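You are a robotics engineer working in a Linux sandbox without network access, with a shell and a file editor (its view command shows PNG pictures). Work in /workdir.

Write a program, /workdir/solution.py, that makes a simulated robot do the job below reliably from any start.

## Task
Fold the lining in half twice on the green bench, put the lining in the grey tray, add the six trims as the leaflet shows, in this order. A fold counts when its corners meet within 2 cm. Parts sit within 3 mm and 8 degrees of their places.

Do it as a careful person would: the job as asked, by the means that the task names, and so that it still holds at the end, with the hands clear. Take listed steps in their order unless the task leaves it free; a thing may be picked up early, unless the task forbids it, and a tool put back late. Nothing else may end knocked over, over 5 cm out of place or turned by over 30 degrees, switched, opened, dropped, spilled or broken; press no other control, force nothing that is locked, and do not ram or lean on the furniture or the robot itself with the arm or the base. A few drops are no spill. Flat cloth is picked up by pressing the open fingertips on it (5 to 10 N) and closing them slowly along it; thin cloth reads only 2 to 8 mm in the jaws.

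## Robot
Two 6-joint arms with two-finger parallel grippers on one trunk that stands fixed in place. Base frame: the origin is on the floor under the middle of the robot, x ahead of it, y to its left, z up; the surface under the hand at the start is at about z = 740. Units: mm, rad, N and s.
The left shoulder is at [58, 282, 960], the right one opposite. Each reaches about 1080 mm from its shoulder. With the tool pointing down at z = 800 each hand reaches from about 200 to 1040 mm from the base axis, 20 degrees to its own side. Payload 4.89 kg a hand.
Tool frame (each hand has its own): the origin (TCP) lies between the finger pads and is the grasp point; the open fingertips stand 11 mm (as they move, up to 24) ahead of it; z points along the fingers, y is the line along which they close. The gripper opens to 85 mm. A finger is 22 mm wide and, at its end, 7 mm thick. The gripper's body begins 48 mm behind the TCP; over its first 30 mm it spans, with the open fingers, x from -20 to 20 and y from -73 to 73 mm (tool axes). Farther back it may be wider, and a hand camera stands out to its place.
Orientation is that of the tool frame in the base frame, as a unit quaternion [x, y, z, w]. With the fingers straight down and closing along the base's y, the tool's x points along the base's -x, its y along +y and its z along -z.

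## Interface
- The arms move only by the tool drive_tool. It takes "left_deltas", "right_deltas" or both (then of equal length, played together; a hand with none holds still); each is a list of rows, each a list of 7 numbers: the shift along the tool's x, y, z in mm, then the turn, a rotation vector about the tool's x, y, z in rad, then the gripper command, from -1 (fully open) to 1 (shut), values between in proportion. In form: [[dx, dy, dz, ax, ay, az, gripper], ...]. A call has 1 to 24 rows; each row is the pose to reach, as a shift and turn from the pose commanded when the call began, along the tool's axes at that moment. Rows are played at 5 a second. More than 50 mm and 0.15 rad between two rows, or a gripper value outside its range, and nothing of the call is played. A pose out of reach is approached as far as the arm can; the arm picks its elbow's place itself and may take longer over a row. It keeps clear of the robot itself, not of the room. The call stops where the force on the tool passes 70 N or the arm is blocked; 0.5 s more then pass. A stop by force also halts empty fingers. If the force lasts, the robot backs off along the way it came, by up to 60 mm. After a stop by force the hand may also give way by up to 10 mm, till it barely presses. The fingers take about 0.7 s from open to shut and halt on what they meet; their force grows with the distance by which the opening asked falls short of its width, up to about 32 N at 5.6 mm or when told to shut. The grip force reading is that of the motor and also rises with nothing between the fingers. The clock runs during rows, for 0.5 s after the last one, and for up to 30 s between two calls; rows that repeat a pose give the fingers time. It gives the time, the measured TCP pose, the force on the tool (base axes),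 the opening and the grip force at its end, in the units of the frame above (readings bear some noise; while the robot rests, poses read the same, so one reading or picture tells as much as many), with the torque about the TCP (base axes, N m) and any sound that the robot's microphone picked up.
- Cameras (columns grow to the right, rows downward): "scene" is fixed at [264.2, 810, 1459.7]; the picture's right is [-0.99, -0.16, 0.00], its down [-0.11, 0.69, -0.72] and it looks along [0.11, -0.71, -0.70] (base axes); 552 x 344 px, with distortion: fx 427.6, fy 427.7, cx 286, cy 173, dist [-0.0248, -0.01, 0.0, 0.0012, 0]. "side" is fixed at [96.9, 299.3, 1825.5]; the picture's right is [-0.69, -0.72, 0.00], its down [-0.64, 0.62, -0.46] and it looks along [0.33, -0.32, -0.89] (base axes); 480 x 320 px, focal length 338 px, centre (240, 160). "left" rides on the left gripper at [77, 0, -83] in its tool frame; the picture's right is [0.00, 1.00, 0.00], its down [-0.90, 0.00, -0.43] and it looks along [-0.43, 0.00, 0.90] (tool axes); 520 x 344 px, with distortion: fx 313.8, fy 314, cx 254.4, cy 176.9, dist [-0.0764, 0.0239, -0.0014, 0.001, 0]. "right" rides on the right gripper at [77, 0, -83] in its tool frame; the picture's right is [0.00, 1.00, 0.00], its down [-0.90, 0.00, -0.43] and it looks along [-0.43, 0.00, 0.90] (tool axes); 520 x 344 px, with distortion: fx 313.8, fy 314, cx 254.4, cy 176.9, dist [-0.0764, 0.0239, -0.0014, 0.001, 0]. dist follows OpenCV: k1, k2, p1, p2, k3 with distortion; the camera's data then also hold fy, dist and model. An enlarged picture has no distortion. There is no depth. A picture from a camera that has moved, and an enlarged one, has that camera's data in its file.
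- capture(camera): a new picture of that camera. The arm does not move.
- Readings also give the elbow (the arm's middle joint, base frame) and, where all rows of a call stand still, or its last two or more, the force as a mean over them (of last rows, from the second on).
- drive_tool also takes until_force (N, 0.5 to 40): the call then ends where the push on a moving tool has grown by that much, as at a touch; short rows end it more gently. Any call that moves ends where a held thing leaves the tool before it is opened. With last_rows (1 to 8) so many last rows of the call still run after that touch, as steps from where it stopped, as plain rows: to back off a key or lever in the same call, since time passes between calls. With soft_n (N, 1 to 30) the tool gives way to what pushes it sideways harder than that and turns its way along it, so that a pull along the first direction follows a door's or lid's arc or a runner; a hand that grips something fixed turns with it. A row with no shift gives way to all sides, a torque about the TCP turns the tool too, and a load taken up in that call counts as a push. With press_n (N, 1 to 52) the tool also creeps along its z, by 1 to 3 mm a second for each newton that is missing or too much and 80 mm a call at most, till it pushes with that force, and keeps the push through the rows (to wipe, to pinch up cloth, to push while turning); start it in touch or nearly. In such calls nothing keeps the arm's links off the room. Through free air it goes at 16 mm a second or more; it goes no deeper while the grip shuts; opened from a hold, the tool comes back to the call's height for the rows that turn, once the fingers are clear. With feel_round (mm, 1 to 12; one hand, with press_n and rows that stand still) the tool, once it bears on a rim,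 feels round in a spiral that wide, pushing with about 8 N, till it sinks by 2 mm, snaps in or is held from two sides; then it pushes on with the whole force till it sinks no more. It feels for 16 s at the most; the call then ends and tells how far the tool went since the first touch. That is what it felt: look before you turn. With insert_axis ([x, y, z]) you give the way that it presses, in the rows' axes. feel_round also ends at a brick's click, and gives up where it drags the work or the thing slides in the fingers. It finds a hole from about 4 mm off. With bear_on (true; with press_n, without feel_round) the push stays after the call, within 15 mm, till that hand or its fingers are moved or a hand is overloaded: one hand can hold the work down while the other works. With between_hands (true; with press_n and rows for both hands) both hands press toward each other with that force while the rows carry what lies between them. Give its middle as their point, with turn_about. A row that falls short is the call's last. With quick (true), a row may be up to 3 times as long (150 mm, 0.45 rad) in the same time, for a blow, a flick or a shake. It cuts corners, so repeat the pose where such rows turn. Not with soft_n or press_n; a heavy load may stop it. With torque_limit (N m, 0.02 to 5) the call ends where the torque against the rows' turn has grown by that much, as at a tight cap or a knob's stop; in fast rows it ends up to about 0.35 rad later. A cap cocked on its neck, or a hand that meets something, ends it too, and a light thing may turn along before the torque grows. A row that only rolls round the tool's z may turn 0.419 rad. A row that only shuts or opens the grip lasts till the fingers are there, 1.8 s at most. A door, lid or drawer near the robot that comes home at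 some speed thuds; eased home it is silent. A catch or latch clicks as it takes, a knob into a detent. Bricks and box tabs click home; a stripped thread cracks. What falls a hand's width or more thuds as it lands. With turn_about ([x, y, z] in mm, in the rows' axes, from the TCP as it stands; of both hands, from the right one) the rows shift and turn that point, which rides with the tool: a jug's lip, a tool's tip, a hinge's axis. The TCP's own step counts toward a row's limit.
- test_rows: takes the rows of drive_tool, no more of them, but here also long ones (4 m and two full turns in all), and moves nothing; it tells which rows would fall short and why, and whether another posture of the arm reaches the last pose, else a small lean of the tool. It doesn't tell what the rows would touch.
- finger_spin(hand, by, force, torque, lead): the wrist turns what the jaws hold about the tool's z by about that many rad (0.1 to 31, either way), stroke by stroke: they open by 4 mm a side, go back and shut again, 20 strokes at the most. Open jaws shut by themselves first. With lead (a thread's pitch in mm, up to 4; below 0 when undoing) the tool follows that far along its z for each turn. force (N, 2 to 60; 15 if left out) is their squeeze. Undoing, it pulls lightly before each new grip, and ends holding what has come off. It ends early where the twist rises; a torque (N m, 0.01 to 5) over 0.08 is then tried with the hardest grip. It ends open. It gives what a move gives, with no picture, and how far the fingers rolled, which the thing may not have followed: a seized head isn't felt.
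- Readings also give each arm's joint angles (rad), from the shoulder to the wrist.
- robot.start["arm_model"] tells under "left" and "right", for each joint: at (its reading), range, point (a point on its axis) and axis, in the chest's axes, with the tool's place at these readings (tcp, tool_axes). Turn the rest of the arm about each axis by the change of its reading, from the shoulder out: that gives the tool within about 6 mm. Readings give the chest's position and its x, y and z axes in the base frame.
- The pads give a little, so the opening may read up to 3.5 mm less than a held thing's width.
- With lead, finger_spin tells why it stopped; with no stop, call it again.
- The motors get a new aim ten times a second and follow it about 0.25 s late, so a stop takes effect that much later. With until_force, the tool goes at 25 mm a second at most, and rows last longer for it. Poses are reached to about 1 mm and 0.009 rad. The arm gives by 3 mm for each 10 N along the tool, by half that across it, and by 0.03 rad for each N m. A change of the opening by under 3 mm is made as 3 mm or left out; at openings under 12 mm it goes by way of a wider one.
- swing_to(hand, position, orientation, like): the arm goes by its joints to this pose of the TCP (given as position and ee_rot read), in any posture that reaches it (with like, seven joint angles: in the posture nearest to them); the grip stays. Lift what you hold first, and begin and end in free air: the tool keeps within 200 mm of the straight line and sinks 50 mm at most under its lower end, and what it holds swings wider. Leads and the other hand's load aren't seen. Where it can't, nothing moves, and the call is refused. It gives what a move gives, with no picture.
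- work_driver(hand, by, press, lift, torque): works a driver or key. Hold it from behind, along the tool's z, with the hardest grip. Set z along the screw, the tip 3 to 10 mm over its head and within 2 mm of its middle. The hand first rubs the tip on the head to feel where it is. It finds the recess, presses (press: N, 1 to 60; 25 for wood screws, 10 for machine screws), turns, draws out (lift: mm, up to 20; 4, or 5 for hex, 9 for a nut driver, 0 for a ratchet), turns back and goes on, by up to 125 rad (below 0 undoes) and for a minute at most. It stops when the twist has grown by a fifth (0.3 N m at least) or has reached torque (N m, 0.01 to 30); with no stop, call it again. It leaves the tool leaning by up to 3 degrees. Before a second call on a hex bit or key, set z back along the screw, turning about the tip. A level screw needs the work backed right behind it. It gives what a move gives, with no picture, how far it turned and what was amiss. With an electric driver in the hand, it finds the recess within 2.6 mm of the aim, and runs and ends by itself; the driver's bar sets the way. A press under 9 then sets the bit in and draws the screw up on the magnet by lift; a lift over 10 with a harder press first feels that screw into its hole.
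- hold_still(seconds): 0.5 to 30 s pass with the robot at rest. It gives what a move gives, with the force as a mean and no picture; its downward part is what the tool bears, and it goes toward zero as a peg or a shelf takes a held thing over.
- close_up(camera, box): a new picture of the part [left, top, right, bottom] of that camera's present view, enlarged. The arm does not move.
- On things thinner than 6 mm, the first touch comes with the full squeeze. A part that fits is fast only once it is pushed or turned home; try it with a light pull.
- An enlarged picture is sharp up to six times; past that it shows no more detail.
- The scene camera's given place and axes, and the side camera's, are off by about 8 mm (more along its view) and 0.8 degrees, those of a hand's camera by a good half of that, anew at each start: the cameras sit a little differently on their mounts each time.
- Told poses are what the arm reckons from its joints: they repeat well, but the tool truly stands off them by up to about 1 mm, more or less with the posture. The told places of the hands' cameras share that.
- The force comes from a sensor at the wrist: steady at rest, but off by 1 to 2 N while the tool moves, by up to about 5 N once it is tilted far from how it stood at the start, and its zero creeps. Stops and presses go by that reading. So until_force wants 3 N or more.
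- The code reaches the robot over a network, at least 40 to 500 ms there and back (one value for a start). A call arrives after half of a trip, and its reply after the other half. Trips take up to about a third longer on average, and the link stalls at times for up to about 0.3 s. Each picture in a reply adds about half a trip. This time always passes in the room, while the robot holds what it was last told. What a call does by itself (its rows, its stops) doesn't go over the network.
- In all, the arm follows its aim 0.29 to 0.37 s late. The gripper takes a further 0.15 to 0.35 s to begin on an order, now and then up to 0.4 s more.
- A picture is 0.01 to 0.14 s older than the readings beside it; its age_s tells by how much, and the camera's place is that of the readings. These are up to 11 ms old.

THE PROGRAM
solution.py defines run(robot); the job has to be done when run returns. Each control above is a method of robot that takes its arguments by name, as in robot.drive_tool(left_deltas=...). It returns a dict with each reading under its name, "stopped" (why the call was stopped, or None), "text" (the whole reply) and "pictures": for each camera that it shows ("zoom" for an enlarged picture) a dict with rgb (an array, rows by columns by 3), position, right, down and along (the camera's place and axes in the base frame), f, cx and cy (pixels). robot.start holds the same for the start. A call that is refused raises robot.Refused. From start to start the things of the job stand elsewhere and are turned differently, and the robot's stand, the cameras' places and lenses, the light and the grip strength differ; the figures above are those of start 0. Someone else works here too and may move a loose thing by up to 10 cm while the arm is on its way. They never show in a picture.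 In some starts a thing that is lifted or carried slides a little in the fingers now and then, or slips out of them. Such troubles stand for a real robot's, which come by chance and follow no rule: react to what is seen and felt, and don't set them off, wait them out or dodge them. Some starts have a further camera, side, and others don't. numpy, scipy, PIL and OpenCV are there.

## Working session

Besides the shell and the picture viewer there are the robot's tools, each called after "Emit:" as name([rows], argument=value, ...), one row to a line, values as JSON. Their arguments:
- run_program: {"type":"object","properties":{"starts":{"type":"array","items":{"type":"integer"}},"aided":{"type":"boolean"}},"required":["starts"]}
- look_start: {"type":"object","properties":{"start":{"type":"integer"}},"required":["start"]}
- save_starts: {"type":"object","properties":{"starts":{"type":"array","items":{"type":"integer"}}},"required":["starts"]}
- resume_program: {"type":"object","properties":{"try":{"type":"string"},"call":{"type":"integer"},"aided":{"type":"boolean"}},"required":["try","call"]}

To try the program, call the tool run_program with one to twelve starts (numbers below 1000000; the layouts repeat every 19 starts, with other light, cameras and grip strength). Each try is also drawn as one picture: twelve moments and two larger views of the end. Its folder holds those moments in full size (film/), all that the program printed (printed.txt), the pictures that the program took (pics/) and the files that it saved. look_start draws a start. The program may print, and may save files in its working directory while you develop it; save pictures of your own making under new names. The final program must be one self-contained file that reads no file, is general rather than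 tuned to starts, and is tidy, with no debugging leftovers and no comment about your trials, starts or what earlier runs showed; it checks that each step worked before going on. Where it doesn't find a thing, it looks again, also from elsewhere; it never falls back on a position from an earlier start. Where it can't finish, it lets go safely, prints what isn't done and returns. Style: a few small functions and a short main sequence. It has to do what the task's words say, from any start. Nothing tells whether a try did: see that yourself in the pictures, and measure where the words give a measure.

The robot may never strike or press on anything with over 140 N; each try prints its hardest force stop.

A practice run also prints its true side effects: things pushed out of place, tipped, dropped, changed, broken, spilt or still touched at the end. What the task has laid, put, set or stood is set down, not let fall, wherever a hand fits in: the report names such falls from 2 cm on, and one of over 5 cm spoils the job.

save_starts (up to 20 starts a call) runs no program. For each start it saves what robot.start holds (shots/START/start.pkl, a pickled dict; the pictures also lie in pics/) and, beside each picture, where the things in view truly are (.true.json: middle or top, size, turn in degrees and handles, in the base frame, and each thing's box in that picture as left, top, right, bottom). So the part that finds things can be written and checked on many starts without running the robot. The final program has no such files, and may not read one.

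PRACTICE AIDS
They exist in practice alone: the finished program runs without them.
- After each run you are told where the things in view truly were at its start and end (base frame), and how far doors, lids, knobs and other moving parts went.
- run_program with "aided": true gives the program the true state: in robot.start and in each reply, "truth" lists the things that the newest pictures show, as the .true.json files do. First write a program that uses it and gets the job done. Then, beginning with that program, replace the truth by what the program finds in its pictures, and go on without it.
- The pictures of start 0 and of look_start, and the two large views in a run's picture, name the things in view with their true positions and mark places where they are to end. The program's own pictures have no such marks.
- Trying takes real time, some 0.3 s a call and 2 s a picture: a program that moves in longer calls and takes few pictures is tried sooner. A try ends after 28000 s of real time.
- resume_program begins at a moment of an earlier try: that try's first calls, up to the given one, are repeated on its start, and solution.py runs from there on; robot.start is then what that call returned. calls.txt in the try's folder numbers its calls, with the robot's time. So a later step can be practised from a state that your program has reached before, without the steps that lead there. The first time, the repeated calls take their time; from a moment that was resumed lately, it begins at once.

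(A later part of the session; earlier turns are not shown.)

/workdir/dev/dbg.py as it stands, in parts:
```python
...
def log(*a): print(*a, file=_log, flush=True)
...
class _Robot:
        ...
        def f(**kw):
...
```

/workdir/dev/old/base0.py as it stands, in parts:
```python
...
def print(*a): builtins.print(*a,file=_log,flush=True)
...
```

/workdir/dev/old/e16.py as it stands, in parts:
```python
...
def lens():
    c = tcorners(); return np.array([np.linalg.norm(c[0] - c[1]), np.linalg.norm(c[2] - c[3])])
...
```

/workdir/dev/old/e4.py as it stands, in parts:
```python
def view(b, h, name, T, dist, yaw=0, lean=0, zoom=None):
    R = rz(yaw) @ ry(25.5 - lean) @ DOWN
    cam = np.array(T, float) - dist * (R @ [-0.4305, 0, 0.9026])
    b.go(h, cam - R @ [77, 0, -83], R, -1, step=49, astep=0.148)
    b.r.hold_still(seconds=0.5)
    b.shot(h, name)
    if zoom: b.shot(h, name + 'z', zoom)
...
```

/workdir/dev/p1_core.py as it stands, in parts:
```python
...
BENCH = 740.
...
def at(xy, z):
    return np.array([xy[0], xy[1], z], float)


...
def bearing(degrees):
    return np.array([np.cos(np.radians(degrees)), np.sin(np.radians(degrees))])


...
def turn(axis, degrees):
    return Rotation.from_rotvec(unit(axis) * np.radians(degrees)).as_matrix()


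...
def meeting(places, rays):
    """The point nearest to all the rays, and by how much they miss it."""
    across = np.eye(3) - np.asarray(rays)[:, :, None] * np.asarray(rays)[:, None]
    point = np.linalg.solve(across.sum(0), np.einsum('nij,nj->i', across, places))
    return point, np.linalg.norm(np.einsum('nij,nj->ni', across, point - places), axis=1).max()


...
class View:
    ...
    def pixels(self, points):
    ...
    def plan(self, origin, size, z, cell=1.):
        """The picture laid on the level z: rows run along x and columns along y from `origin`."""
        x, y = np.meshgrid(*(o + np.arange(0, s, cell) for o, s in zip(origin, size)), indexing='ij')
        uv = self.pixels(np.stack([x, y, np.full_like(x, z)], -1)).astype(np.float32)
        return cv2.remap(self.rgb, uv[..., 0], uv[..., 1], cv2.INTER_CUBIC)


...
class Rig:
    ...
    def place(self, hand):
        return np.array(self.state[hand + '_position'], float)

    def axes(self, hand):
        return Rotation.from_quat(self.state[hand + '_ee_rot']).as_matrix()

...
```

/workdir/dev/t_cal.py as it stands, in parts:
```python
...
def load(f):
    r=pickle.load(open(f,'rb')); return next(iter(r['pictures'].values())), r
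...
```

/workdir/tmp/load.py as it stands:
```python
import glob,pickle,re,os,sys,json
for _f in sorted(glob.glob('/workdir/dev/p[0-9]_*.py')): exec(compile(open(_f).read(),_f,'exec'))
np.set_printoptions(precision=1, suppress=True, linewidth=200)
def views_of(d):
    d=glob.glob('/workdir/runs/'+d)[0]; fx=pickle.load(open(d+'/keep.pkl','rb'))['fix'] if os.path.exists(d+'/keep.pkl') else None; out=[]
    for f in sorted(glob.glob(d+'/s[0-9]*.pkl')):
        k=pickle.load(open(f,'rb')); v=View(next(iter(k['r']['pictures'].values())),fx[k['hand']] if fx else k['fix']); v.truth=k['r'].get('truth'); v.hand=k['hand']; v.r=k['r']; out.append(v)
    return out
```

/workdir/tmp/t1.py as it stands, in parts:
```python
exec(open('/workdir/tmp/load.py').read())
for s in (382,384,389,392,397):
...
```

View /workdir/tmp/a.png

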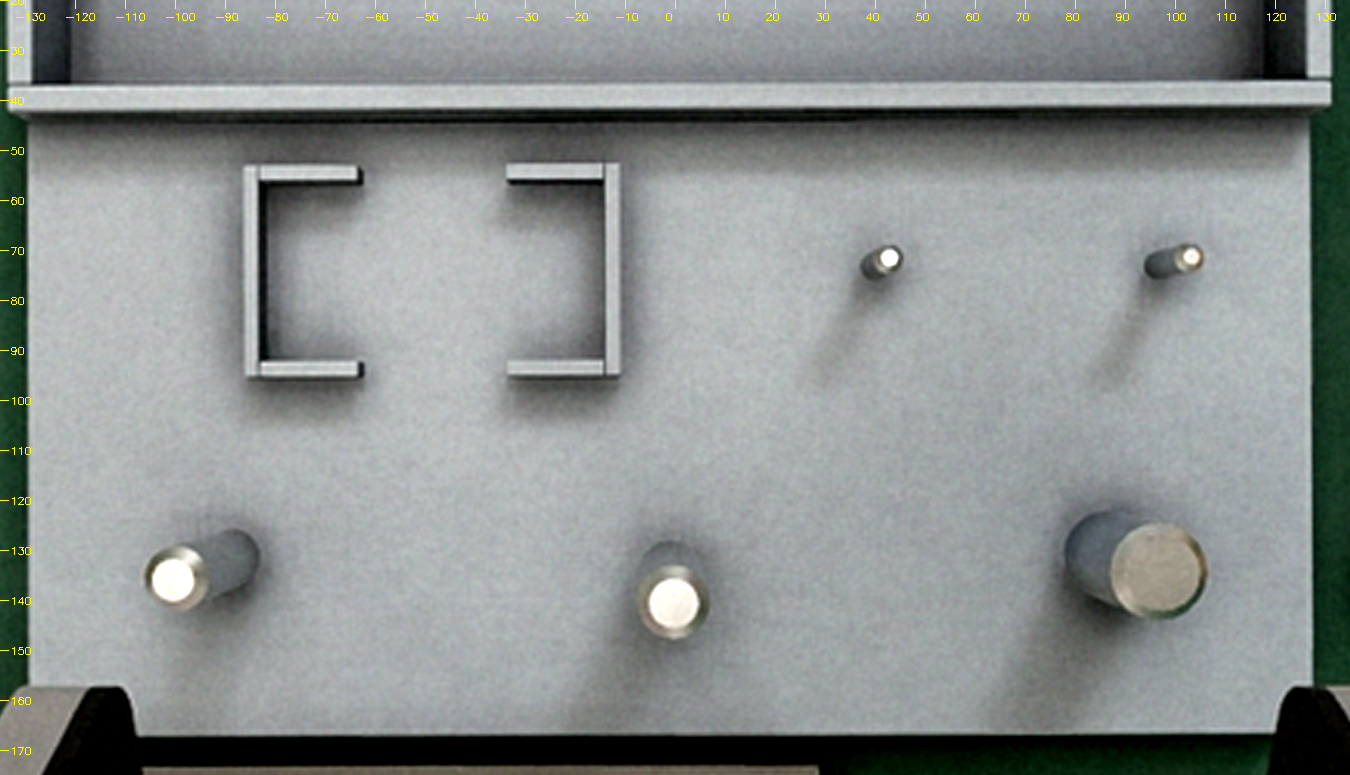

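View /workdir/tmp/b.png

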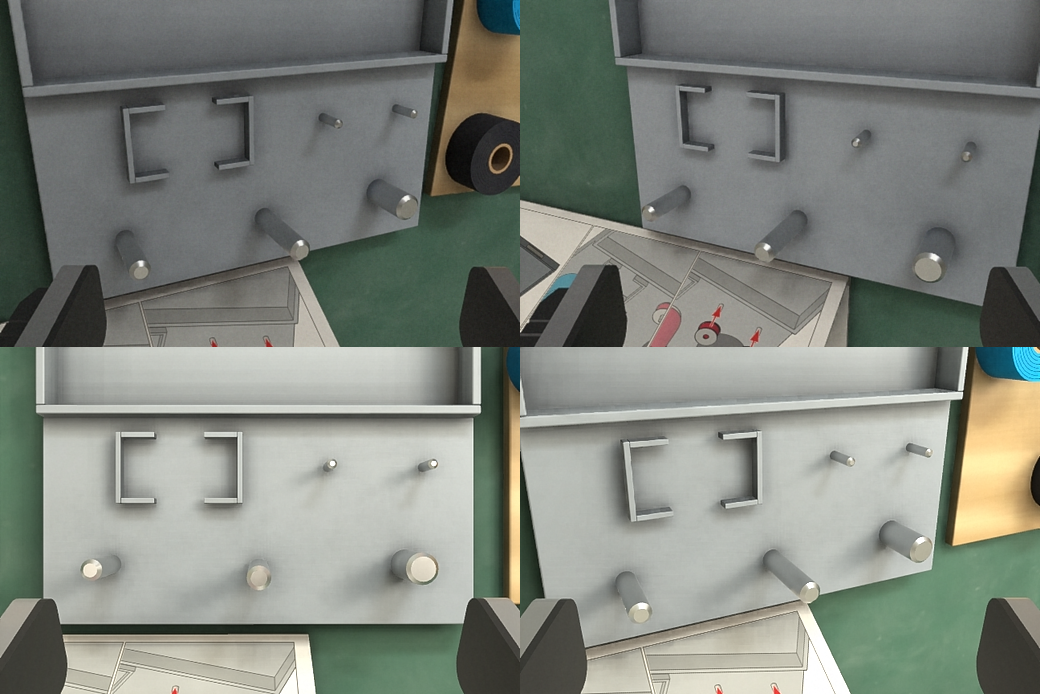

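```bash
cd /workdir; cat > tmp/meas.py <<'E'
exec(open('/workdir/tmp/load.py').read())
rng=np.random.default_rng(0)
def shades(view,sig):
    c=view.__dict__.setdefault('_c',{}); sig=round(max(sig,.6),1)
    if sig not in c: c[sig]=np.log(cv2.GaussianBlur(view.rgb.astype(np.float32),(0,0),sig)+10)
    return c[sig]
def contrast(view,P,T,reach,k=.3):
    uv=view.pixels(P); al=view.pixels(P+T)-uv; px=max(reach*view.lens[0,0]/np.linalg.norm(P.mean((0,1))-view.place),.8)
    n=al[...,::-1]*[1,-1]/np.linalg.norm(al,axis=-1,keepdims=True)*px
    im=shades(view,px/2); a,b=(cv2.remap(im,(uv+s*n).astype(np.float32),None,cv2.INTER_LINEAR,borderMode=cv2.BORDER_REPLICATE) for s in (1,-1))
    d=np.linalg.norm(a-b,axis=-1); return d/(d+k)
def cem(views,model,x,sig,reaches=(1.5,1.2,1,.8,.6,.5,.4,.4,.4,.4,.4,.4),n=200,k=.3):
    x=np.array(x,float); C=np.diag(np.array(sig,float)**2)
    for r in reaches:
        S=rng.multivariate_normal(x,C,n); P,T=model(S)
        sc=np.mean([contrast(v,P,T,r,k).mean(1) for v in views],0); e=S[np.argsort(-sc)[:n//8]]
        C=.7*(e-x).T@(e-x)/len(e)+.15*C; x=e.mean(0)
    return x,sc.max()
A=np.linspace(0,2*np.pi,32,endpoint=False); U=np.c_[np.cos(A),np.sin(A),0*A]; TT=np.c_[-np.sin(A),np.cos(A),0*A]
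def ring(S): return S[:,None,:3]+S[:,None,3:4]*U, np.broadcast_to(TT,(len(S),32,3))
def poly(f):
    def m(S):
        segs=f(*S.T); P=[];T=[]
        for a,b in segs:
            a=np.stack(np.broadcast_arrays(*a),-1); b=np.stack(np.broadcast_arrays(*b),-1); t=np.linspace(.08,.92,10)[None,:,None]
            P.append(a[:,None]*(1-t)+b[:,None]*t); T.append(np.repeat(((b-a)/np.linalg.norm(b-a,axis=-1,keepdims=True))[:,None],10,1))
        return np.concatenate(P,1),np.concatenate(T,1)
    return m
E
cat > tmp/t.py <<'E'
exec(open('/workdir/tmp/meas.py').read())
res={}
for s in (400,401,402,403,404,405,406,407,410,412,414,417):
    v=views_of(f'058_start{s}'); c=np.array([t for t in v[0].truth if t['name']=='grey tray' and 'centre' in t][0]['centre'][:2]+[0]); top=v[-18]; v=v[-17:-14]
    def add(k,x): res.setdefault(k,[]).append(x)
    for k,g in dict(thick=(130,85,786,7),mid=(133,0,808,4),zip=(131,-87,792,3.5),pin1=(74,40,772,1.7),pin2=(74,95,772,1.7)).items():
        x,sc=cem(v,ring,np.r_[c+g[:3],g[3]],[1.5,1.5,3,.3],n=400); add(k,np.r_[x[:3]-c,x[3],sc*10])
    x,sc=cem(v,poly(lambda x,y0,y1,z:[((x,y0,z),(x,y1,z)),((x-115,y0,z),(x,y0,z)),((x-115,y1,z),(x,y1,z))]),[c[0]+165,c[1]-125,c[1]+125,754],[1.5,1.5,1.5,2]); add('plate',np.r_[x-[c[0],c[1],c[1],0],sc*10])
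    x,sc=cem(v,poly(lambda x0,x1,y0,y1,z:[((x0,y0,z),(x1,y0,z)),((x0,y1,z),(x1,y1,z))]+[((xx,y0,z),(xx,y0+22,z)) for xx in (x0,x1)]+[((xx,y1,z),(xx,y1-22,z)) for xx in (x0,x1)]),[c[0]+55,c[0]+95,c[1]-82,c[1]-11,762],[.7,.7,.7,.7,2]); add('pocket_out',np.r_[x-[c[0],c[0],c[1],c[1],0],sc*10])
    x,sc=cem(v,poly(lambda x0,x1,y0,y1,z:[((x0,y0,z),(x1,y0,z)),((x0,y1,z),(x1,y1,z))]+[((xx,y0,z),(xx,y0+19,z)) for xx in (x0,x1)]+[((xx,y1,z),(xx,y1-19,z)) for xx in (x0,x1)]),[c[0]+58,c[0]+92,c[1]-79,c[1]-14,762],[.7,.7,.7,.7,2]); add('pocket_in',np.r_[x-[c[0],c[0],c[1],c[1],0],sc*10])
    x,sc=cem(v+[top],poly(lambda x0,x1,y0,y1,z:[((x0,y0,z),(x1,y0,z)),((x0,y1,z),(x1,y1,z)),((x0,y0,z),(x0,y1,z)),((x1,y0,z),(x1,y1,z))]*1+[((x1-40,y0,z),(x1,y0,z)),((x1-40,y1,z),(x1,y1,z))]),[c[0]-165,c[0]+45,c[1]-125,c[1]+125,766],[1,1,1,1,3]); add('wall_out',np.r_[x-[c[0],c[0],c[1],c[1],0],sc*10])
    x,sc=cem(v+[top],poly(lambda x0,x1,y0,y1,z:[((x0,y0,z),(x1,y0,z)),((x0,y1,z),(x1,y1,z)),((x0,y0,z),(x0,y1,z)),((x1,y0,z),(x1,y1,z))]*1+[((x1-40,y0,z),(x1,y0,z)),((x1-40,y1,z),(x1,y1,z))]),[c[0]-160,c[0]+40,c[1]-120,c[1]+120,766],[1,1,1,1,3]); add('wall_in',np.r_[x-[c[0],c[0],c[1],c[1],0],sc*10])
for k,r in res.items():
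    r=np.array(r); print(k,np.median(r,0),'mad',np.median(abs(r-np.median(r,0)),0))
print(np.array(res['thick'])); print(np.array(res['plate']))
E
time python3 tmp/t.py
```

```text
Traceback (most recent call last):
  File "/workdir/tmp/t.py", line 4, in <module>
    v=views_of(f'058_start{s}'); c=np.array([t for t in v[0].truth if t['name']=='grey tray' and 'centre' in t][0]['centre'][:2]+[0]); top=v[-18]; v=v[-17:-14]
                                            ~~~~~~~~~~~~~~~~~~~~~~~~~~~~~~~~~~~~~~~~~~~~~~~~~~~~~~~~~~~~~~~~~~~^^^
IndexError: list index out of range

real	0m0.842s
user	0m0.927s
sys	0m0.102s
```

```bash
cd /workdir; sed -i 's/for t in v\[0\].truth if/for t in v[-18].truth if/' tmp/t.py; time python3 tmp/t.py
```

```text
thick [130.1  85.2 790.3   7.2   4.6] mad [0.5 0.6 1.4 0.7 0.3]
mid [133.1   0.8 807.4   4.    4.6] mad [0.9 0.8 0.6 0.  0.5]
zip [131.  -86.3 790.3   3.3   4.6] mad [0.6 0.8 0.9 0.1 0.1]
pin1 [ 74.1  40.3 774.4   1.3   5.7] mad [0.6 0.5 1.3 0.1 0.3]
pin2 [ 74.1  95.7 776.1   1.3   5.4] mad [0.5 0.8 1.5 0.1 0.4]
plate [ 165.2 -124.6  125.3  757.     7. ] mad [0.3 0.8 0.7 0.2 0.2]
pocket_out [ 56.8  95.  -81.9 -11.3 758.4   6.2] mad [0.4 0.3 0.4 0.7 0.5 0.3]
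pocket_in [ 57.8  92.5 -78.8 -12.5 761.7   6.4] mad [0.4 0.3 0.7 0.6 3.5 0.3]
wall_out [-164.9   45.  -124.7  125.3  767.     5. ] mad [0.3 0.2 0.9 0.7 0.3 0.1]
wall_in [-159.5   40.5 -119.8  120.4  766.9    4.9] mad [0.3 0.3 0.6 0.6 0.3 0.2]
[[129.9  82.6 788.5   8.    4. ]
 [131.3  87.2 792.6   6.5   4.8]
 [130.9  85.5 791.6   6.5   5.1]
 [130.2  83.4 788.9   7.9   4.5]
 [129.6  85.3 792.1   6.5   5. ]
 [131.2  84.6 788.9   7.9   4.6]
 [129.7  86.3 792.    6.5   4.7]
 [131.6  84.6 788.4   8.    3.6]
 [130.1  84.4 791.5   6.5   4.8]
 [130.   85.1 791.4   6.5   5.9]
 [130.2  85.8 789.3   8.    4.4]
 [129.6  85.5 789.    7.9   4.2]]
[[ 165.  -125.5  123.1  756.9    6.7]
 [ 167.  -123.3  127.1  757.4    6.6]
 [ 165.9 -124.5  125.7  756.8    6.9]
 [ 165.3 -126.1  124.2  756.8    7.6]
 [ 164.8 -124.5  125.3  757.2    7. ]
 [ 166.5 -125.7  125.3  756.6    7.5]
 [ 164.9 -123.1  126.1  757.4    6.8]
 [ 166.1 -125.7  125.4  757.2    6.5]
 [ 164.9 -125.3  124.4  756.8    7. ]
 [ 165.1 -124.7  125.   756.8    7. ]
 [ 165.6 -123.9  126.4  757.     7.1]
 [ 165.  -124.   126.   757.     7.1]]
real	0m11.808s
user	0m11.721s
sys	0m0.233s
```

```bash
cd /workdir; cat > tmp/t.py <<'E'
exec(open('/workdir/tmp/meas.py').read())
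res={}
def add(k,x): res.setdefault(k,[]).append(x)
def brackets(x0,x1,y0,y1,z,L): return [((x0,y0,z),(x1,y0,z)),((x0,y1,z),(x1,y1,z))]+[((xx,y0,z),(xx,y0+L,z)) for xx in (x0,x1)]+[((xx,y1,z),(xx,y1-L,z)) for xx in (x0,x1)]
for s in (400,401,402,403,404,405,406,407,410,412,414,417):
    v=views_of(f'058_start{s}'); c=np.array([t for t in v[-18].truth if t['name']=='grey tray' and 'centre' in t][0]['centre'][:2]+[0]); top=v[-18]; v=v[-17:-14]
    p,sc=cem(v,poly(lambda x,y,z:[((x,y-125,z),(x,y+125,z)),((x-115,y-125,z),(x,y-125,z)),((x-115,y+125,z),(x,y+125,z))]),[c[0]+165,c[1],757],[1.5,1.5,1]); c=p-[165,0,757]
    x,sc=cem(v,poly(lambda x,y,a,b,w,z:brackets(x-a,x+a,y-b,y+b,z,18)+brackets(x-a-w,x+a+w,y-b-w,y+b+w,z,21)),[c[0]+75,c[1]-46.5,17.3,33,2.8,765],[.5,.5,.3,.3,.2,1],reaches=[.6]*12); add('pocket',np.r_[x-[c[0],c[1],0,0,0,c[2]],sc*10])
    for k,g in dict(thick=(130,85,792,6.5,8,3),mid=(133,0,808,4,5.5,3),zip=(131,-87,790.5,3.3,5,3),pin1=(74,40,775,1.3,2.4,2),pin2=(74,95,775,1.3,2.4,2)).items():
        def m(S):
            a=ring(S); b=ring(np.c_[S[:,:2],S[:,2]-S[:,5],S[:,4]]); return np.concatenate([a[0],b[0]],1),np.concatenate([a[1],b[1]],1)
        x,sc=cem(v,m,np.r_[c+g[:3],g[3:]],[.7,.7,1,.2,.3,.5],n=400,reaches=[.5]*14); add(k,np.r_[x[:3]-c,x[3:],sc*10])
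np.set_printoptions(precision=2)
for k,r in res.items():
    r=np.array(r); print(k,np.median(r,0),'mad',np.median(abs(r-np.median(r,0)),0))
ims=[]
for s,k in ((401,-12),(417,-12),(412,-11),(400,-4),(405,-3),(401,-4)):
    im=cv2.imread(sorted(glob.glob(f'/workdir/runs/058_start{s}/s0*.png'))[k])[43:303,130:390]; im=cv2.resize(im,None,fx=1.8,fy=1.8,interpolation=cv2.INTER_CUBIC); ims.append(((im/255.)**.7*255).astype(np.uint8))
cv2.imwrite('/workdir/tmp/a.png',np.vstack([np.hstack(ims[:3]),np.hstack(ims[3:])]))
E
time python3 tmp/t.py
```

```text
pocket [ 75.04 -45.07  17.15  32.81   2.88 765.25   6.62] mad [0.08 0.13 0.04 0.07 0.04 0.33 0.19]
thick [129.98  84.93 791.73   6.47   8.47   2.07   4.94] mad [0.13 0.14 0.23 0.02 0.06 0.37 0.18]
mid [133.06  -0.1  807.65   4.     6.01   2.33   4.45] mad [0.11 0.16 0.18 0.01 0.02 0.11 0.3 ]
zip [130.87 -86.74 790.85   3.31   4.73   2.8    3.82] mad [0.13 0.48 0.72 0.09 0.32 0.65 0.15]
pin1 [ 74.03  39.87 776.99   1.3    1.32   0.     5.81] mad [0.09 0.17 0.4  0.04 0.04 0.01 0.12]
pin2 [ 73.93  94.84 777.48   1.37   1.39   0.01   5.32] mad [0.17 0.08 0.23 0.02 0.06 0.03 0.33]
real	0m15.815s
user	0m15.755s
sys	0m0.216s
```

View /workdir/tmp/a.png

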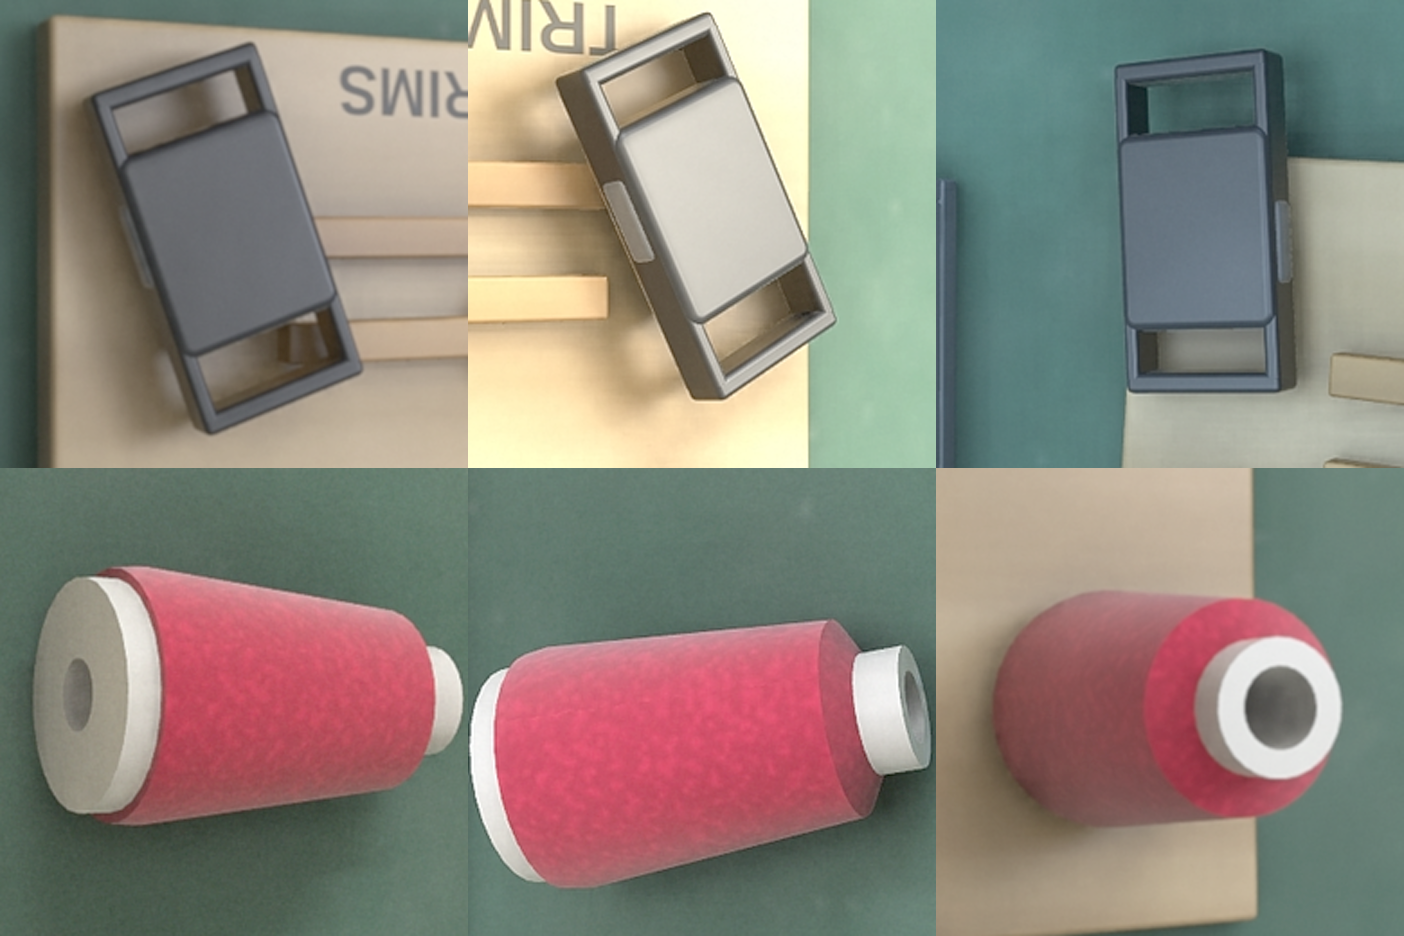

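```bash
cd /workdir; cat > tmp/t.py <<'E'
exec(open('/workdir/tmp/meas.py').read())
res={}
def add(k,x): res.setdefault(k,[]).append(x)
NAMES=('small webbing roll', 'small thread cone', 'zip tape roll', 'wound bobbin', 'strap buckle')
def rect(x,y,z,yaw,u0,u1,w):
    c,s=np.cos(yaw),np.sin(yaw); P=lambda u,v:(x+c*u-s*v,y+s*u+c*v,z)
    return [(P(u0,-w),P(u1,-w)),(P(u0,w),P(u1,w)),(P(u0,-w),P(u0,w)),(P(u1,-w),P(u1,w))]
for s in (400,401,402,403,404,405,406,407,410,412,414,417):
    v=views_of(f'058_start{s}')[-12:]
    for a,b in zip(v[::2],v[1::2]):
        aim=meeting([a.place,b.place],[a.axes[:,2],b.axes[:,2]])[0]
        t=min((t for t in a.truth if t['name'] in NAMES),key=lambda t:np.linalg.norm(t['centre']-aim)); c=np.array(t['centre']); n=t['name']
        if t['tilt']==0 and n!='strap buckle':
            g={NAMES[0]:(28,11,9),NAMES[1]:(10.5,6.5),NAMES[2]:(25,7.5,5.8),NAMES[3]:(12,3)}[n]
            def m(S):
                r=[ring(np.c_[S[:,:3],S[:,3+i]]) for i in range(len(g))]; return np.concatenate([x[0] for x in r],1),np.concatenate([x[1] for x in r],1)
            x,sc=cem([a,b],m,np.r_[c[:2],t['foot_top_z'][1],g],[1,1,1]+[.25]*len(g),n=400,reaches=[1,.8,.7,.6]+[.4]*12); add(n,np.r_[x[:3]-[c[0],c[1],0],x[3:],sc*10])
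        if t['tilt']==0 and n=='strap buckle':
            def m(x,y,z,yaw,L,W,u0,u1,w,h): return rect(x,y,z,yaw,-L,L,W)+rect(x,y,z,yaw,u0,u1,w)+rect(x,y,z,yaw,-u1,-u0,w)+rect(x,y,z-h,yaw,-L,L,W)
            x,sc=cem([a,b],poly(m),np.r_[c[:2],759,np.radians(t['yaw']),32,16,19,29,13,10],[1,1,1,.02,.3,.3,.5,.3,.3,.5],n=500,reaches=[1,.8,.7,.6]+[.4]*16); print(x-np.r_[c[:2],0,np.radians(t['yaw']),[0]*6],sc)
        if t['tilt']>60:
            print(t)
            im=np.hstack([w.plan(c[:2]-55,[110,110],760,.2)[:,:,::-1] for w in (a,b)])
            if s==404: cv2.imwrite('/workdir/tmp/a.png',im); print(c, a.place,b.place)
np.set_printoptions(precision=2)
for k,r in res.items():
    r=np.array(r); print(k,np.median(r,0),'mad',np.median(abs(r-np.median(r,0)),0))
E
time python3 tmp/t.py
```

```text
{'name': 'small thread cone', 'centre': [585.0, 474.0, 759.0], 'size': [47.0, 47.0, 78.0], 'yaw': 177.0, 'tilt': 95, 'foot_top_z': [725.0, 793.0]}
{'name': 'small thread cone', 'centre': [517.0, 528.0, 759.0], 'size': [47.0, 47.0, 78.0], 'yaw': -20.0, 'tilt': 95, 'foot_top_z': [725.0, 793.0]}
[517. 528. 759.] [ 516.3  412.  1005.9] [ 514.9  642.1 1006.4]
{'name': 'small thread cone', 'centre': [442.0, 431.0, 759.0], 'size': [47.0, 47.0, 78.0], 'yaw': -173.0, 'tilt': 95, 'foot_top_z': [725.0, 793.0]}
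[  0.1   2.  758.9   0.   31.3  15.9  17.6  28.4  13.5  10. ] 0.60929745
[  1.   -0.1 758.7  -0.   32.2  16.2  19.   28.6  13.5   6.4] 0.55748135
[ -0.2  -0.1 758.9  -0.   31.4  16.   19.2  28.5  13.5   7.2] 0.62947476
[  0.3   0.6 758.8   0.   32.   16.1  18.3  28.7  13.5   8.3] 0.66193783
wound bobbin [  0.51   0.52 759.98  12.9    2.86   7.92] mad [0.43 0.5  0.2  0.03 0.06 0.27]
zip tape roll [  0.55   0.23 778.44  24.95   8.42   5.94   7.87] mad [0.27 0.78 0.24 0.04 0.03 0.04 0.12]
small webbing roll [  0.21   0.48 773.22  27.94  11.26   8.98   7.87] mad [0.37 0.51 0.16 0.05 0.03 0.06 0.14]
small thread cone [  0.93  -0.02 826.51  11.12   6.44   7.73] mad [0.49 1.1  0.19 0.02 0.03 0.21]
real	0m13.472s
user	0m13.433s
sys	0m0.249s
```

View /workdir/tmp/a.png

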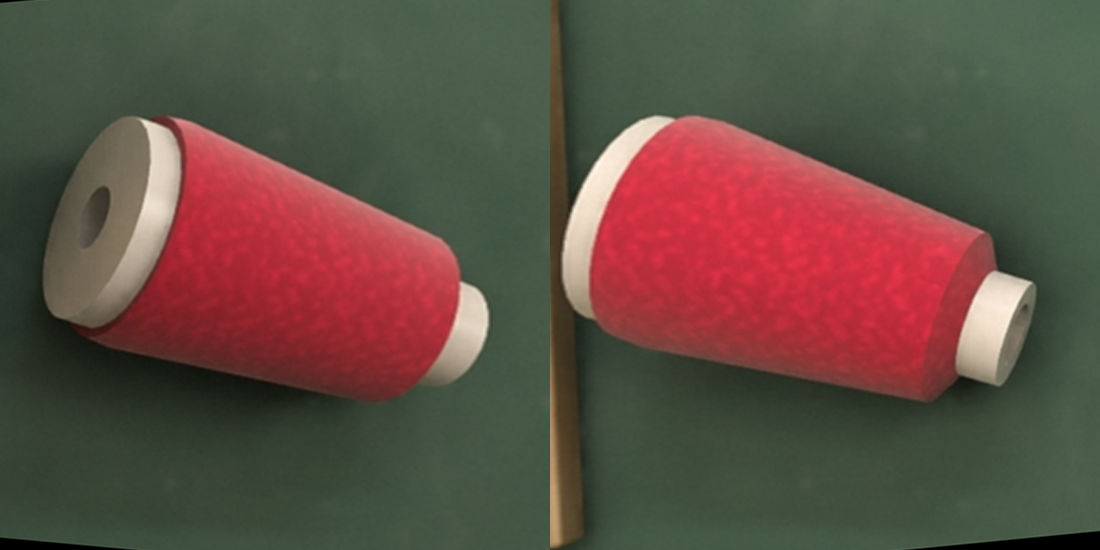

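```bash
cd /workdir
cat > dev/p6_trimsee.py <<'E'


# ---------------------------------------------------------------- seeing the tray and the trims

PLATE = 757.            # height of the tray's plate, which carries the pegs
RANDOM = np.random.default_rng(0)


def ring(radius, z, count, centre=(0, 0), span=180):
    """An edge is a list of short strokes, each a pair of points."""
    return [[at(centre + radius * bearing(a + more), z) for more in (-1, 1)] for a in (np.arange(count) * 2 + 1) * span / count - span]


def line(start, end, count):
    return [[np.add(start, np.subtract(end, start) * (k + more) / count) for more in (0.4, 0.6)] for k in range(count)]


def frame(xs, ys, z, count):
    corners = [(xs[0], ys[0], z), (xs[1], ys[0], z), (xs[1], ys[1], z), (xs[0], ys[1], z)]
    return sum((line(corners[k - 1], corners[k], count) for k in range(4)), [])


def flanks(upper, lower, count):
    """The sides of a round thing, between two (radius, z); x points towards the camera."""
    return sum((line((0, way * upper[0], upper[1]), (0, way * lower[0], lower[1]), count) for way in (1, -1)), [])


class Shape:
    """A thing in its own frame: its edges, and points that have its colour. A trim's origin is the middle of its top."""

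    def __init__(self, name, edges, colour=None, body=(), width=0., height=0., round_=True):
        self.name, self.edges, self.colour, self.body = name, np.array(edges), colour, np.array(body)
        self.width, self.height, self.round = width, height, round_


def spool(name, colour, radii, height):
    edges = sum((ring(radius, 0, 24) for radius in radii), ring(radii[0], -height, 12, span=80))
    return Shape(name, edges + flanks((radii[0], 0), (radii[0], -height), 4), colour,
                 np.mean(ring(0.7 * radii[0], -height / 4, 12), 1), 2 * radii[0], height)


WEBBING = spool('webbing roll', 'black', (28, 11.2, 9), 25)
ZIP_TAPE = spool('zip tape roll', 'blue', (25, 8.4, 6), 30)
BOBBIN = spool('bobbin', 'white', (12.9, 2.9), 11.5)
CONE = Shape('thread cone', ring(11.1, 0, 20) + ring(6.5, 0, 12) + ring(11.1, -8.5, 8, span=80) + ring(17.5, -14, 16) +
             ring(23.5, -67, 10, span=80) + ring(21.5, -72, 8, span=80) + ring(21.5, -78, 8, span=80) +
             flanks((17.5, -14), (23.5, -67), 10), 'red', np.mean(ring(15, -40, 12), 1), 38, 78)
BUCKLE = Shape('buckle', frame((-16, 16), (-32, 32), 0, 10) + frame((-16, 16), (-32, 32), -10, 8) +
               frame((-13.5, 13.5), (19, 28.6), 0, 4) + frame((-13.5, 13.5), (-19, -28.6), 0, 4), 'dark',
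               np.mean(frame((-13, 13), (-17, 17), -2, 3), 1), 33, 10.3, False)
PEGS = [(130, 85, 35, 6.5), (133, 0, 51, 4), (131, -87, 34, 3.4), (74, 40, 20, 1.3), (74, 95, 20, 1.3)]
POCKET = np.array([75., -45.])
TRAY = Shape('tray', frame((-165, 45), (-125, 125), 10, 10) + line((40, -120, 10), (40, 120, 10), 10) +
             line((165, -125, 0), (165, 125, 0), 20) + sum((line((55, y, 0), (165, y, 0), 10) for y in (-125, 125)), []) +
             sum((ring(radius, z, 8, (x, y)) for x, y, z, radius in PEGS), []) +
             sum((frame(POCKET[0] + np.array([-a, a]), POCKET[1] + np.array([-b, b]), 8.2, 4)
                  for a, b in ((17.15, 32.8), (20, 35.7))), []), round_=False)


def tints(rgb, grey):
    """Where a picture has each trim's colour, judged against the grey of the tray."""
    red, green, blue = np.moveaxis(np.log((cv2.GaussianBlur(rgb, (0, 0), 1.) + 4.) / (grey + 4)), -1, 0)
    plain = (np.abs(red - blue) < 0.25) & (green - red < 0.17)
    return {'black': plain & (green < -0.6), 'dark': plain & (green < 0.15), 'white': plain & (green > -0.5),
            'blue': (blue - red > 0.7) & (blue > green), 'red': red - green > 0.55}


def sample(image, pixels):
    flat = np.clip(pixels, -9, 9999).astype(np.float32).reshape(len(pixels), -1, 2)
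    return cv2.remap(image, flat, None, cv2.INTER_LINEAR, borderMode=cv2.BORDER_REPLICATE).reshape(*pixels.shape[:-1], -1)


def match(views, shape, places, axes, reach):
    """For each pose, how well the pictures change across the shape's edges (0 to 1), looking `reach` to either side."""
    scores = []
    for view in views:
        facing = axes
        if shape.round:
            side = np.cross(axes[..., 2], view.place - places + 1e-3)
            side /= np.linalg.norm(side, axis=1, keepdims=True)
            facing = np.stack([np.cross(side, axes[..., 2]), side, axes[..., 2]], -1)
        strokes = view.pixels(places[:, None] + shape.edges.reshape(-1, 3) @ np.swapaxes(facing, 1, 2))
        middle, along = (strokes[:, ::2] + strokes[:, 1::2]) / 2, strokes[:, ::2] - strokes[:, 1::2]
        step = max(reach * view.lens[0, 0] / np.linalg.norm(places.mean(0) - view.place), 1.)
        across = along[..., ::-1] * [step, -step] / (np.linalg.norm(along, axis=-1, keepdims=True) + 1e-9)
        shade = np.log(cv2.GaussianBlur(view.rgb.astype(np.float32), (0, 0), step / 2) + 10)
        change = np.linalg.norm(sample(shade, middle + across) - sample(shade, middle - across), axis=-1)
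        inside = np.all((middle > 0) & (middle < shade.shape[1::-1]), -1)
        scores.append(np.sum(inside * change / (change + 0.3), 1) / max(inside.sum(1).max(), 20))
    return np.mean(scores, 0)


class Sighting:
    """A shape at a pose, refined until its edges lie on those in the pictures; `doubt` is in mm and degrees."""

    def __init__(self, views, shape, place, axes, doubt, finest=0.4):
        centre, spread = np.zeros(6), np.diag(np.square(doubt, dtype=float))
        for reach in [*np.geomspace(max(doubt[0], finest), finest, 10)] + [finest] * 4:
            tries = RANDOM.multivariate_normal(centre, spread, 240, check_valid='ignore')
            scores = match(views, shape, place + tries[:, :3], Rotation.from_rotvec(tries[:, 3:], degrees=True).as_matrix() @ axes, reach)
            best = tries[np.argsort(-scores)[:30]]
            centre, spread = best.mean(0), 0.8 * (best - centre).T @ (best - centre) / 30 + 0.15 * spread
        self.shape, self.score = shape, scores.max()
        self.place, self.axes = place + centre[:3], Rotation.from_rotvec(centre[3:], degrees=True).as_matrix() @ axes
        self.up = self.axes[:, 2]
        self.tilt = np.degrees(np.arccos(np.clip(self.up[2], -1, 1)))
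        self.middle = self.place - self.up * shape.height / 2

    def point(self, own):
        return self.place + np.asarray(own) @ self.axes.T


def grid(xs, ys, step):
    return np.stack(np.meshgrid(np.arange(*xs, step), np.arange(*ys, step)), -1).reshape(-1, 2)


def likeliest(places, scores, count, apart):
    """The indices of the best scores whose places lie that far apart."""
    scores, chosen = scores.copy(), []
    while len(chosen) < count and len(scores) and scores.max() > 0:
        chosen.append(np.argmax(scores))
        scores[np.linalg.norm(places - places[chosen[-1]], axis=1) < apart] = 0
    return chosen


def tray_in(views):
    """The tray, wherever it stands in front of the robot."""
    xy = grid((330, 640), (-60, 340), 6)
    places, turns = np.c_[xy, np.full(len(xy), PLATE)], [turn(Z, yaw) for yaw in range(-20, 21, 4)]
    scores = np.array([match(views, TRAY, places, axes[None], 4) for axes in turns])
    return max((Sighting(views, TRAY, places[k], turns[scores[:, k].argmax()], (3, 3, 0, 0, 0, 1.5), 1)
                for k in likeliest(places, scores.max(0), 4, 12)), key=lambda tray: tray.score)


def trims_in(views, shape, grey, spots):
    """Where among `spots` such a trim may be, upright or on its side, the likeliest first."""
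    masks = [tints(view.rgb, grey)[shape.colour].astype(np.float32) for view in views]

    def coloured(places, axes):
        points = places[:, None] + shape.body @ np.swapaxes(axes, 1, 2)
        return np.max([sample(mask, view.pixels(points)).mean((1, 2)) for view, mask in zip(views, masks)], 0)

    rests = [(turn(Z, yaw), shape.height) for yaw in (range(1) if shape.round else range(0, 180, 12))]
    rests += [(turn(Z, yaw) @ turn(Y, 93), shape.width / 2) for yaw in range(0, 360, 15) if shape.round]
    poses = []
    for axes, height in rests:
        places = np.c_[spots, np.full(len(spots), BENCH + 7 + height)]
        places = places[coloured(places, axes[None]) > 0.6]
        if len(places):
            scores = match(views, shape, places, np.tile(axes, (len(places), 1, 1)), 3)
            poses += [(scores[k], places[k], axes) for k in likeliest(places, scores, 6, 20)]
    if not poses:
        return []
    scores, places, axes = map(np.array, zip(*poses))
    found = [Sighting(views, shape, places[k], axes[k], (3, 3, 6, 8, 8, 6), 1) for k in likeliest(places, scores, 6, 20)]
    for trim in found:
        trim.score *= min(coloured(trim.place[None], trim.axes[None])[0] / 0.8, 1)
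    return sorted(found, key=lambda trim: -trim.score)
E
cat > tmp/t.py <<'E'
exec(open('/workdir/tmp/load.py').read())
import time
SH={'small webbing roll':WEBBING,'small thread cone':CONE,'zip tape roll':ZIP_TAPE,'wound bobbin':BOBBIN,'strap buckle':BUCKLE}
for s in map(int,sys.argv[1].split(',')):
    v=views_of(f'058_start{s}'); c=np.array([t for t in v[-18].truth if t['name']=='grey tray' and 'centre' in t][0]['centre'][:2]+[757])
    t0=time.time(); tray=tray_in([v[0]]); t1=Sighting(v[-17:-14],TRAY,tray.place,tray.axes,(2,2,1,.2,.2,.5))
    grey=np.median(sample(v[-18].rgb,v[-18].pixels(t1.point([[[x,y,0] for x in (105,150) for y in range(-60,70,10)]])))[0],0)
    print(s,'tray',tray.place-c,round(tray.score,2),t1.place-c,round(t1.score,2),grey,f'{time.time()-t0:.1f}s')
    T=[t for w in v[-14:] for t in w.truth if t['name'] in SH]
    spots=grid((220,720),(c[1]+35,700),4)
    for n,sh in SH.items():
        t0=time.time(); f=trims_in(v[-14:-12],sh,grey,spots); o=''
        for k in f[:4]:
            t=min((t for t in T if t['name']==n),key=lambda t:np.linalg.norm(t['centre']-k.middle)); d=np.linalg.norm(k.middle-t['centre'])
            o+=f" [{k.score:.2f} "+(f"d{d:.0f} t{k.tilt:.0f}/{t['tilt']}]" if d<25 else f"no {k.middle[0]:.0f},{k.middle[1]:.0f} t{k.tilt:.0f}]")
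        print('   ',sh.name[:6],o,f'{time.time()-t0:.1f}s')
E
time python3 tmp/t.py 400,401,412,417
```

```text
400 tray [-0.3 -2.1  0. ] 0.57 [ 0.2 -1.5 -1.6] 0.54 [136.  139.  138.5] 2.6s
    webbin  [0.72 d0 t6/0] [0.62 d16 t96/0] [0.59 no 319,347 t96] [0.54 d17 t95/0] 4.9s
    thread  [0.60 d4 t95/95] [0.59 d5 t94/95] [0.59 d4 t76/95] [0.58 d5 t96/95] 2.1s
    zip ta  [0.75 d5 t1/0] [0.62 d15 t75/0] [0.61 d12 t96/0] [0.57 d11 t82/0] 1.6s
    bobbin  [0.73 d4 t5/0] [0.71 d4 t2/0] [0.65 no 583,510 t80] [0.61 no 578,443 t101] 3.8s
    buckle  [0.60 d6 t13/9] [0.55 no 314,212 t67] [0.45 no 583,293 t7] [0.31 no 469,260 t63] 5.1s
401 tray [ 1.3 -0.5  0. ] 0.58 [1.8 1.9 0. ] 0.58 [135.5 144.  150.5] 2.6s
    webbin  [0.59 d5 t6/17] [0.58 no 301,348 t88] [0.49 d17 t103/17] [0.48 no 304,357 t87] 3.9s
    thread  [0.55 d2 t1/0] [0.34 no 545,432 t83] [0.31 no 513,422 t145] [0.27 no 550,405 t78] 1.7s
    zip ta  [0.72 d4 t1/0] [0.59 d9 t90/0] [0.58 d10 t91/0] [0.57 d9 t83/0] 1.6s
    bobbin  [0.69 d1 t9/0] [0.68 d2 t3/0] [0.58 no 574,291 t102] [0.47 no 445,390 t93] 3.8s
    buckle  [0.62 d3 t6/8] [0.38 no 573,265 t11] [0.36 no 452,264 t34] [0.36 no 575,356 t24] 4.6s
412 tray [-0.3 -1.5  0. ] 0.59 [ 0.1  0.  -0.5] 0.63 [141. 172. 199.] 2.8s
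    webbin  [0.77 d0 t2/0] [0.57 d15 t87/0] [0.57 d16 t82/0] [0.57 d15 t90/0] 5.6s
    thread  [0.66 d1 t16/16] [0.66 d1 t16/16] [0.42 d11 t90/16] [0.40 no 550,471 t111] 2.9s
    zip ta  [0.75 d2 t1/0] [0.65 no 402,348 t82] [0.60 d20 t92/0] [0.58 d13 t87/0] 2.0s
    bobbin  [0.68 d2 t4/0] [0.67 d1 t4/0] [0.64 no 572,289 t101] [0.56 no 425,372 t96] 5.0s
    buckle  [0.60 d8 t7/0] [0.41 no 571,262 t13] [0.40 no 541,367 t10] [0.40 no 546,375 t23] 6.2s
417 tray [ 0.  -0.4  0. ] 0.56 [-0.   0.9  0. ] 0.61 [189.5 192.5 186. ] 3.0s
    webbin  [0.79 d2 t1/0] [0.61 d16 t91/0] [0.51 d15 t88/0] [0.49 no 503,233 t103] 6.9s
    thread  [0.45 d3 t2/0] [0.36 d21 t90/0] [0.33 d16 t90/0] [0.14 no 503,373 t89] 2.3s
    zip ta  [0.75 d0 t3/0] [0.63 d14 t72/0] [0.58 d15 t75/0] [0.57 d13 t99/0] 3.0s
    bobbin  [0.68 d1 t9/0] [0.59 d9 t79/0] [0.48 no 315,371 t101] [0.39 no 472,405 t88] 6.6s
    buckle  [0.62 d2 t1/13] [0.38 no 335,238 t43] [0.35 no 433,256 t24] [0.32 no 333,245 t41] 8.4s
real	1m34.174s
user	1m29.605s
sys	0m7.300s
```

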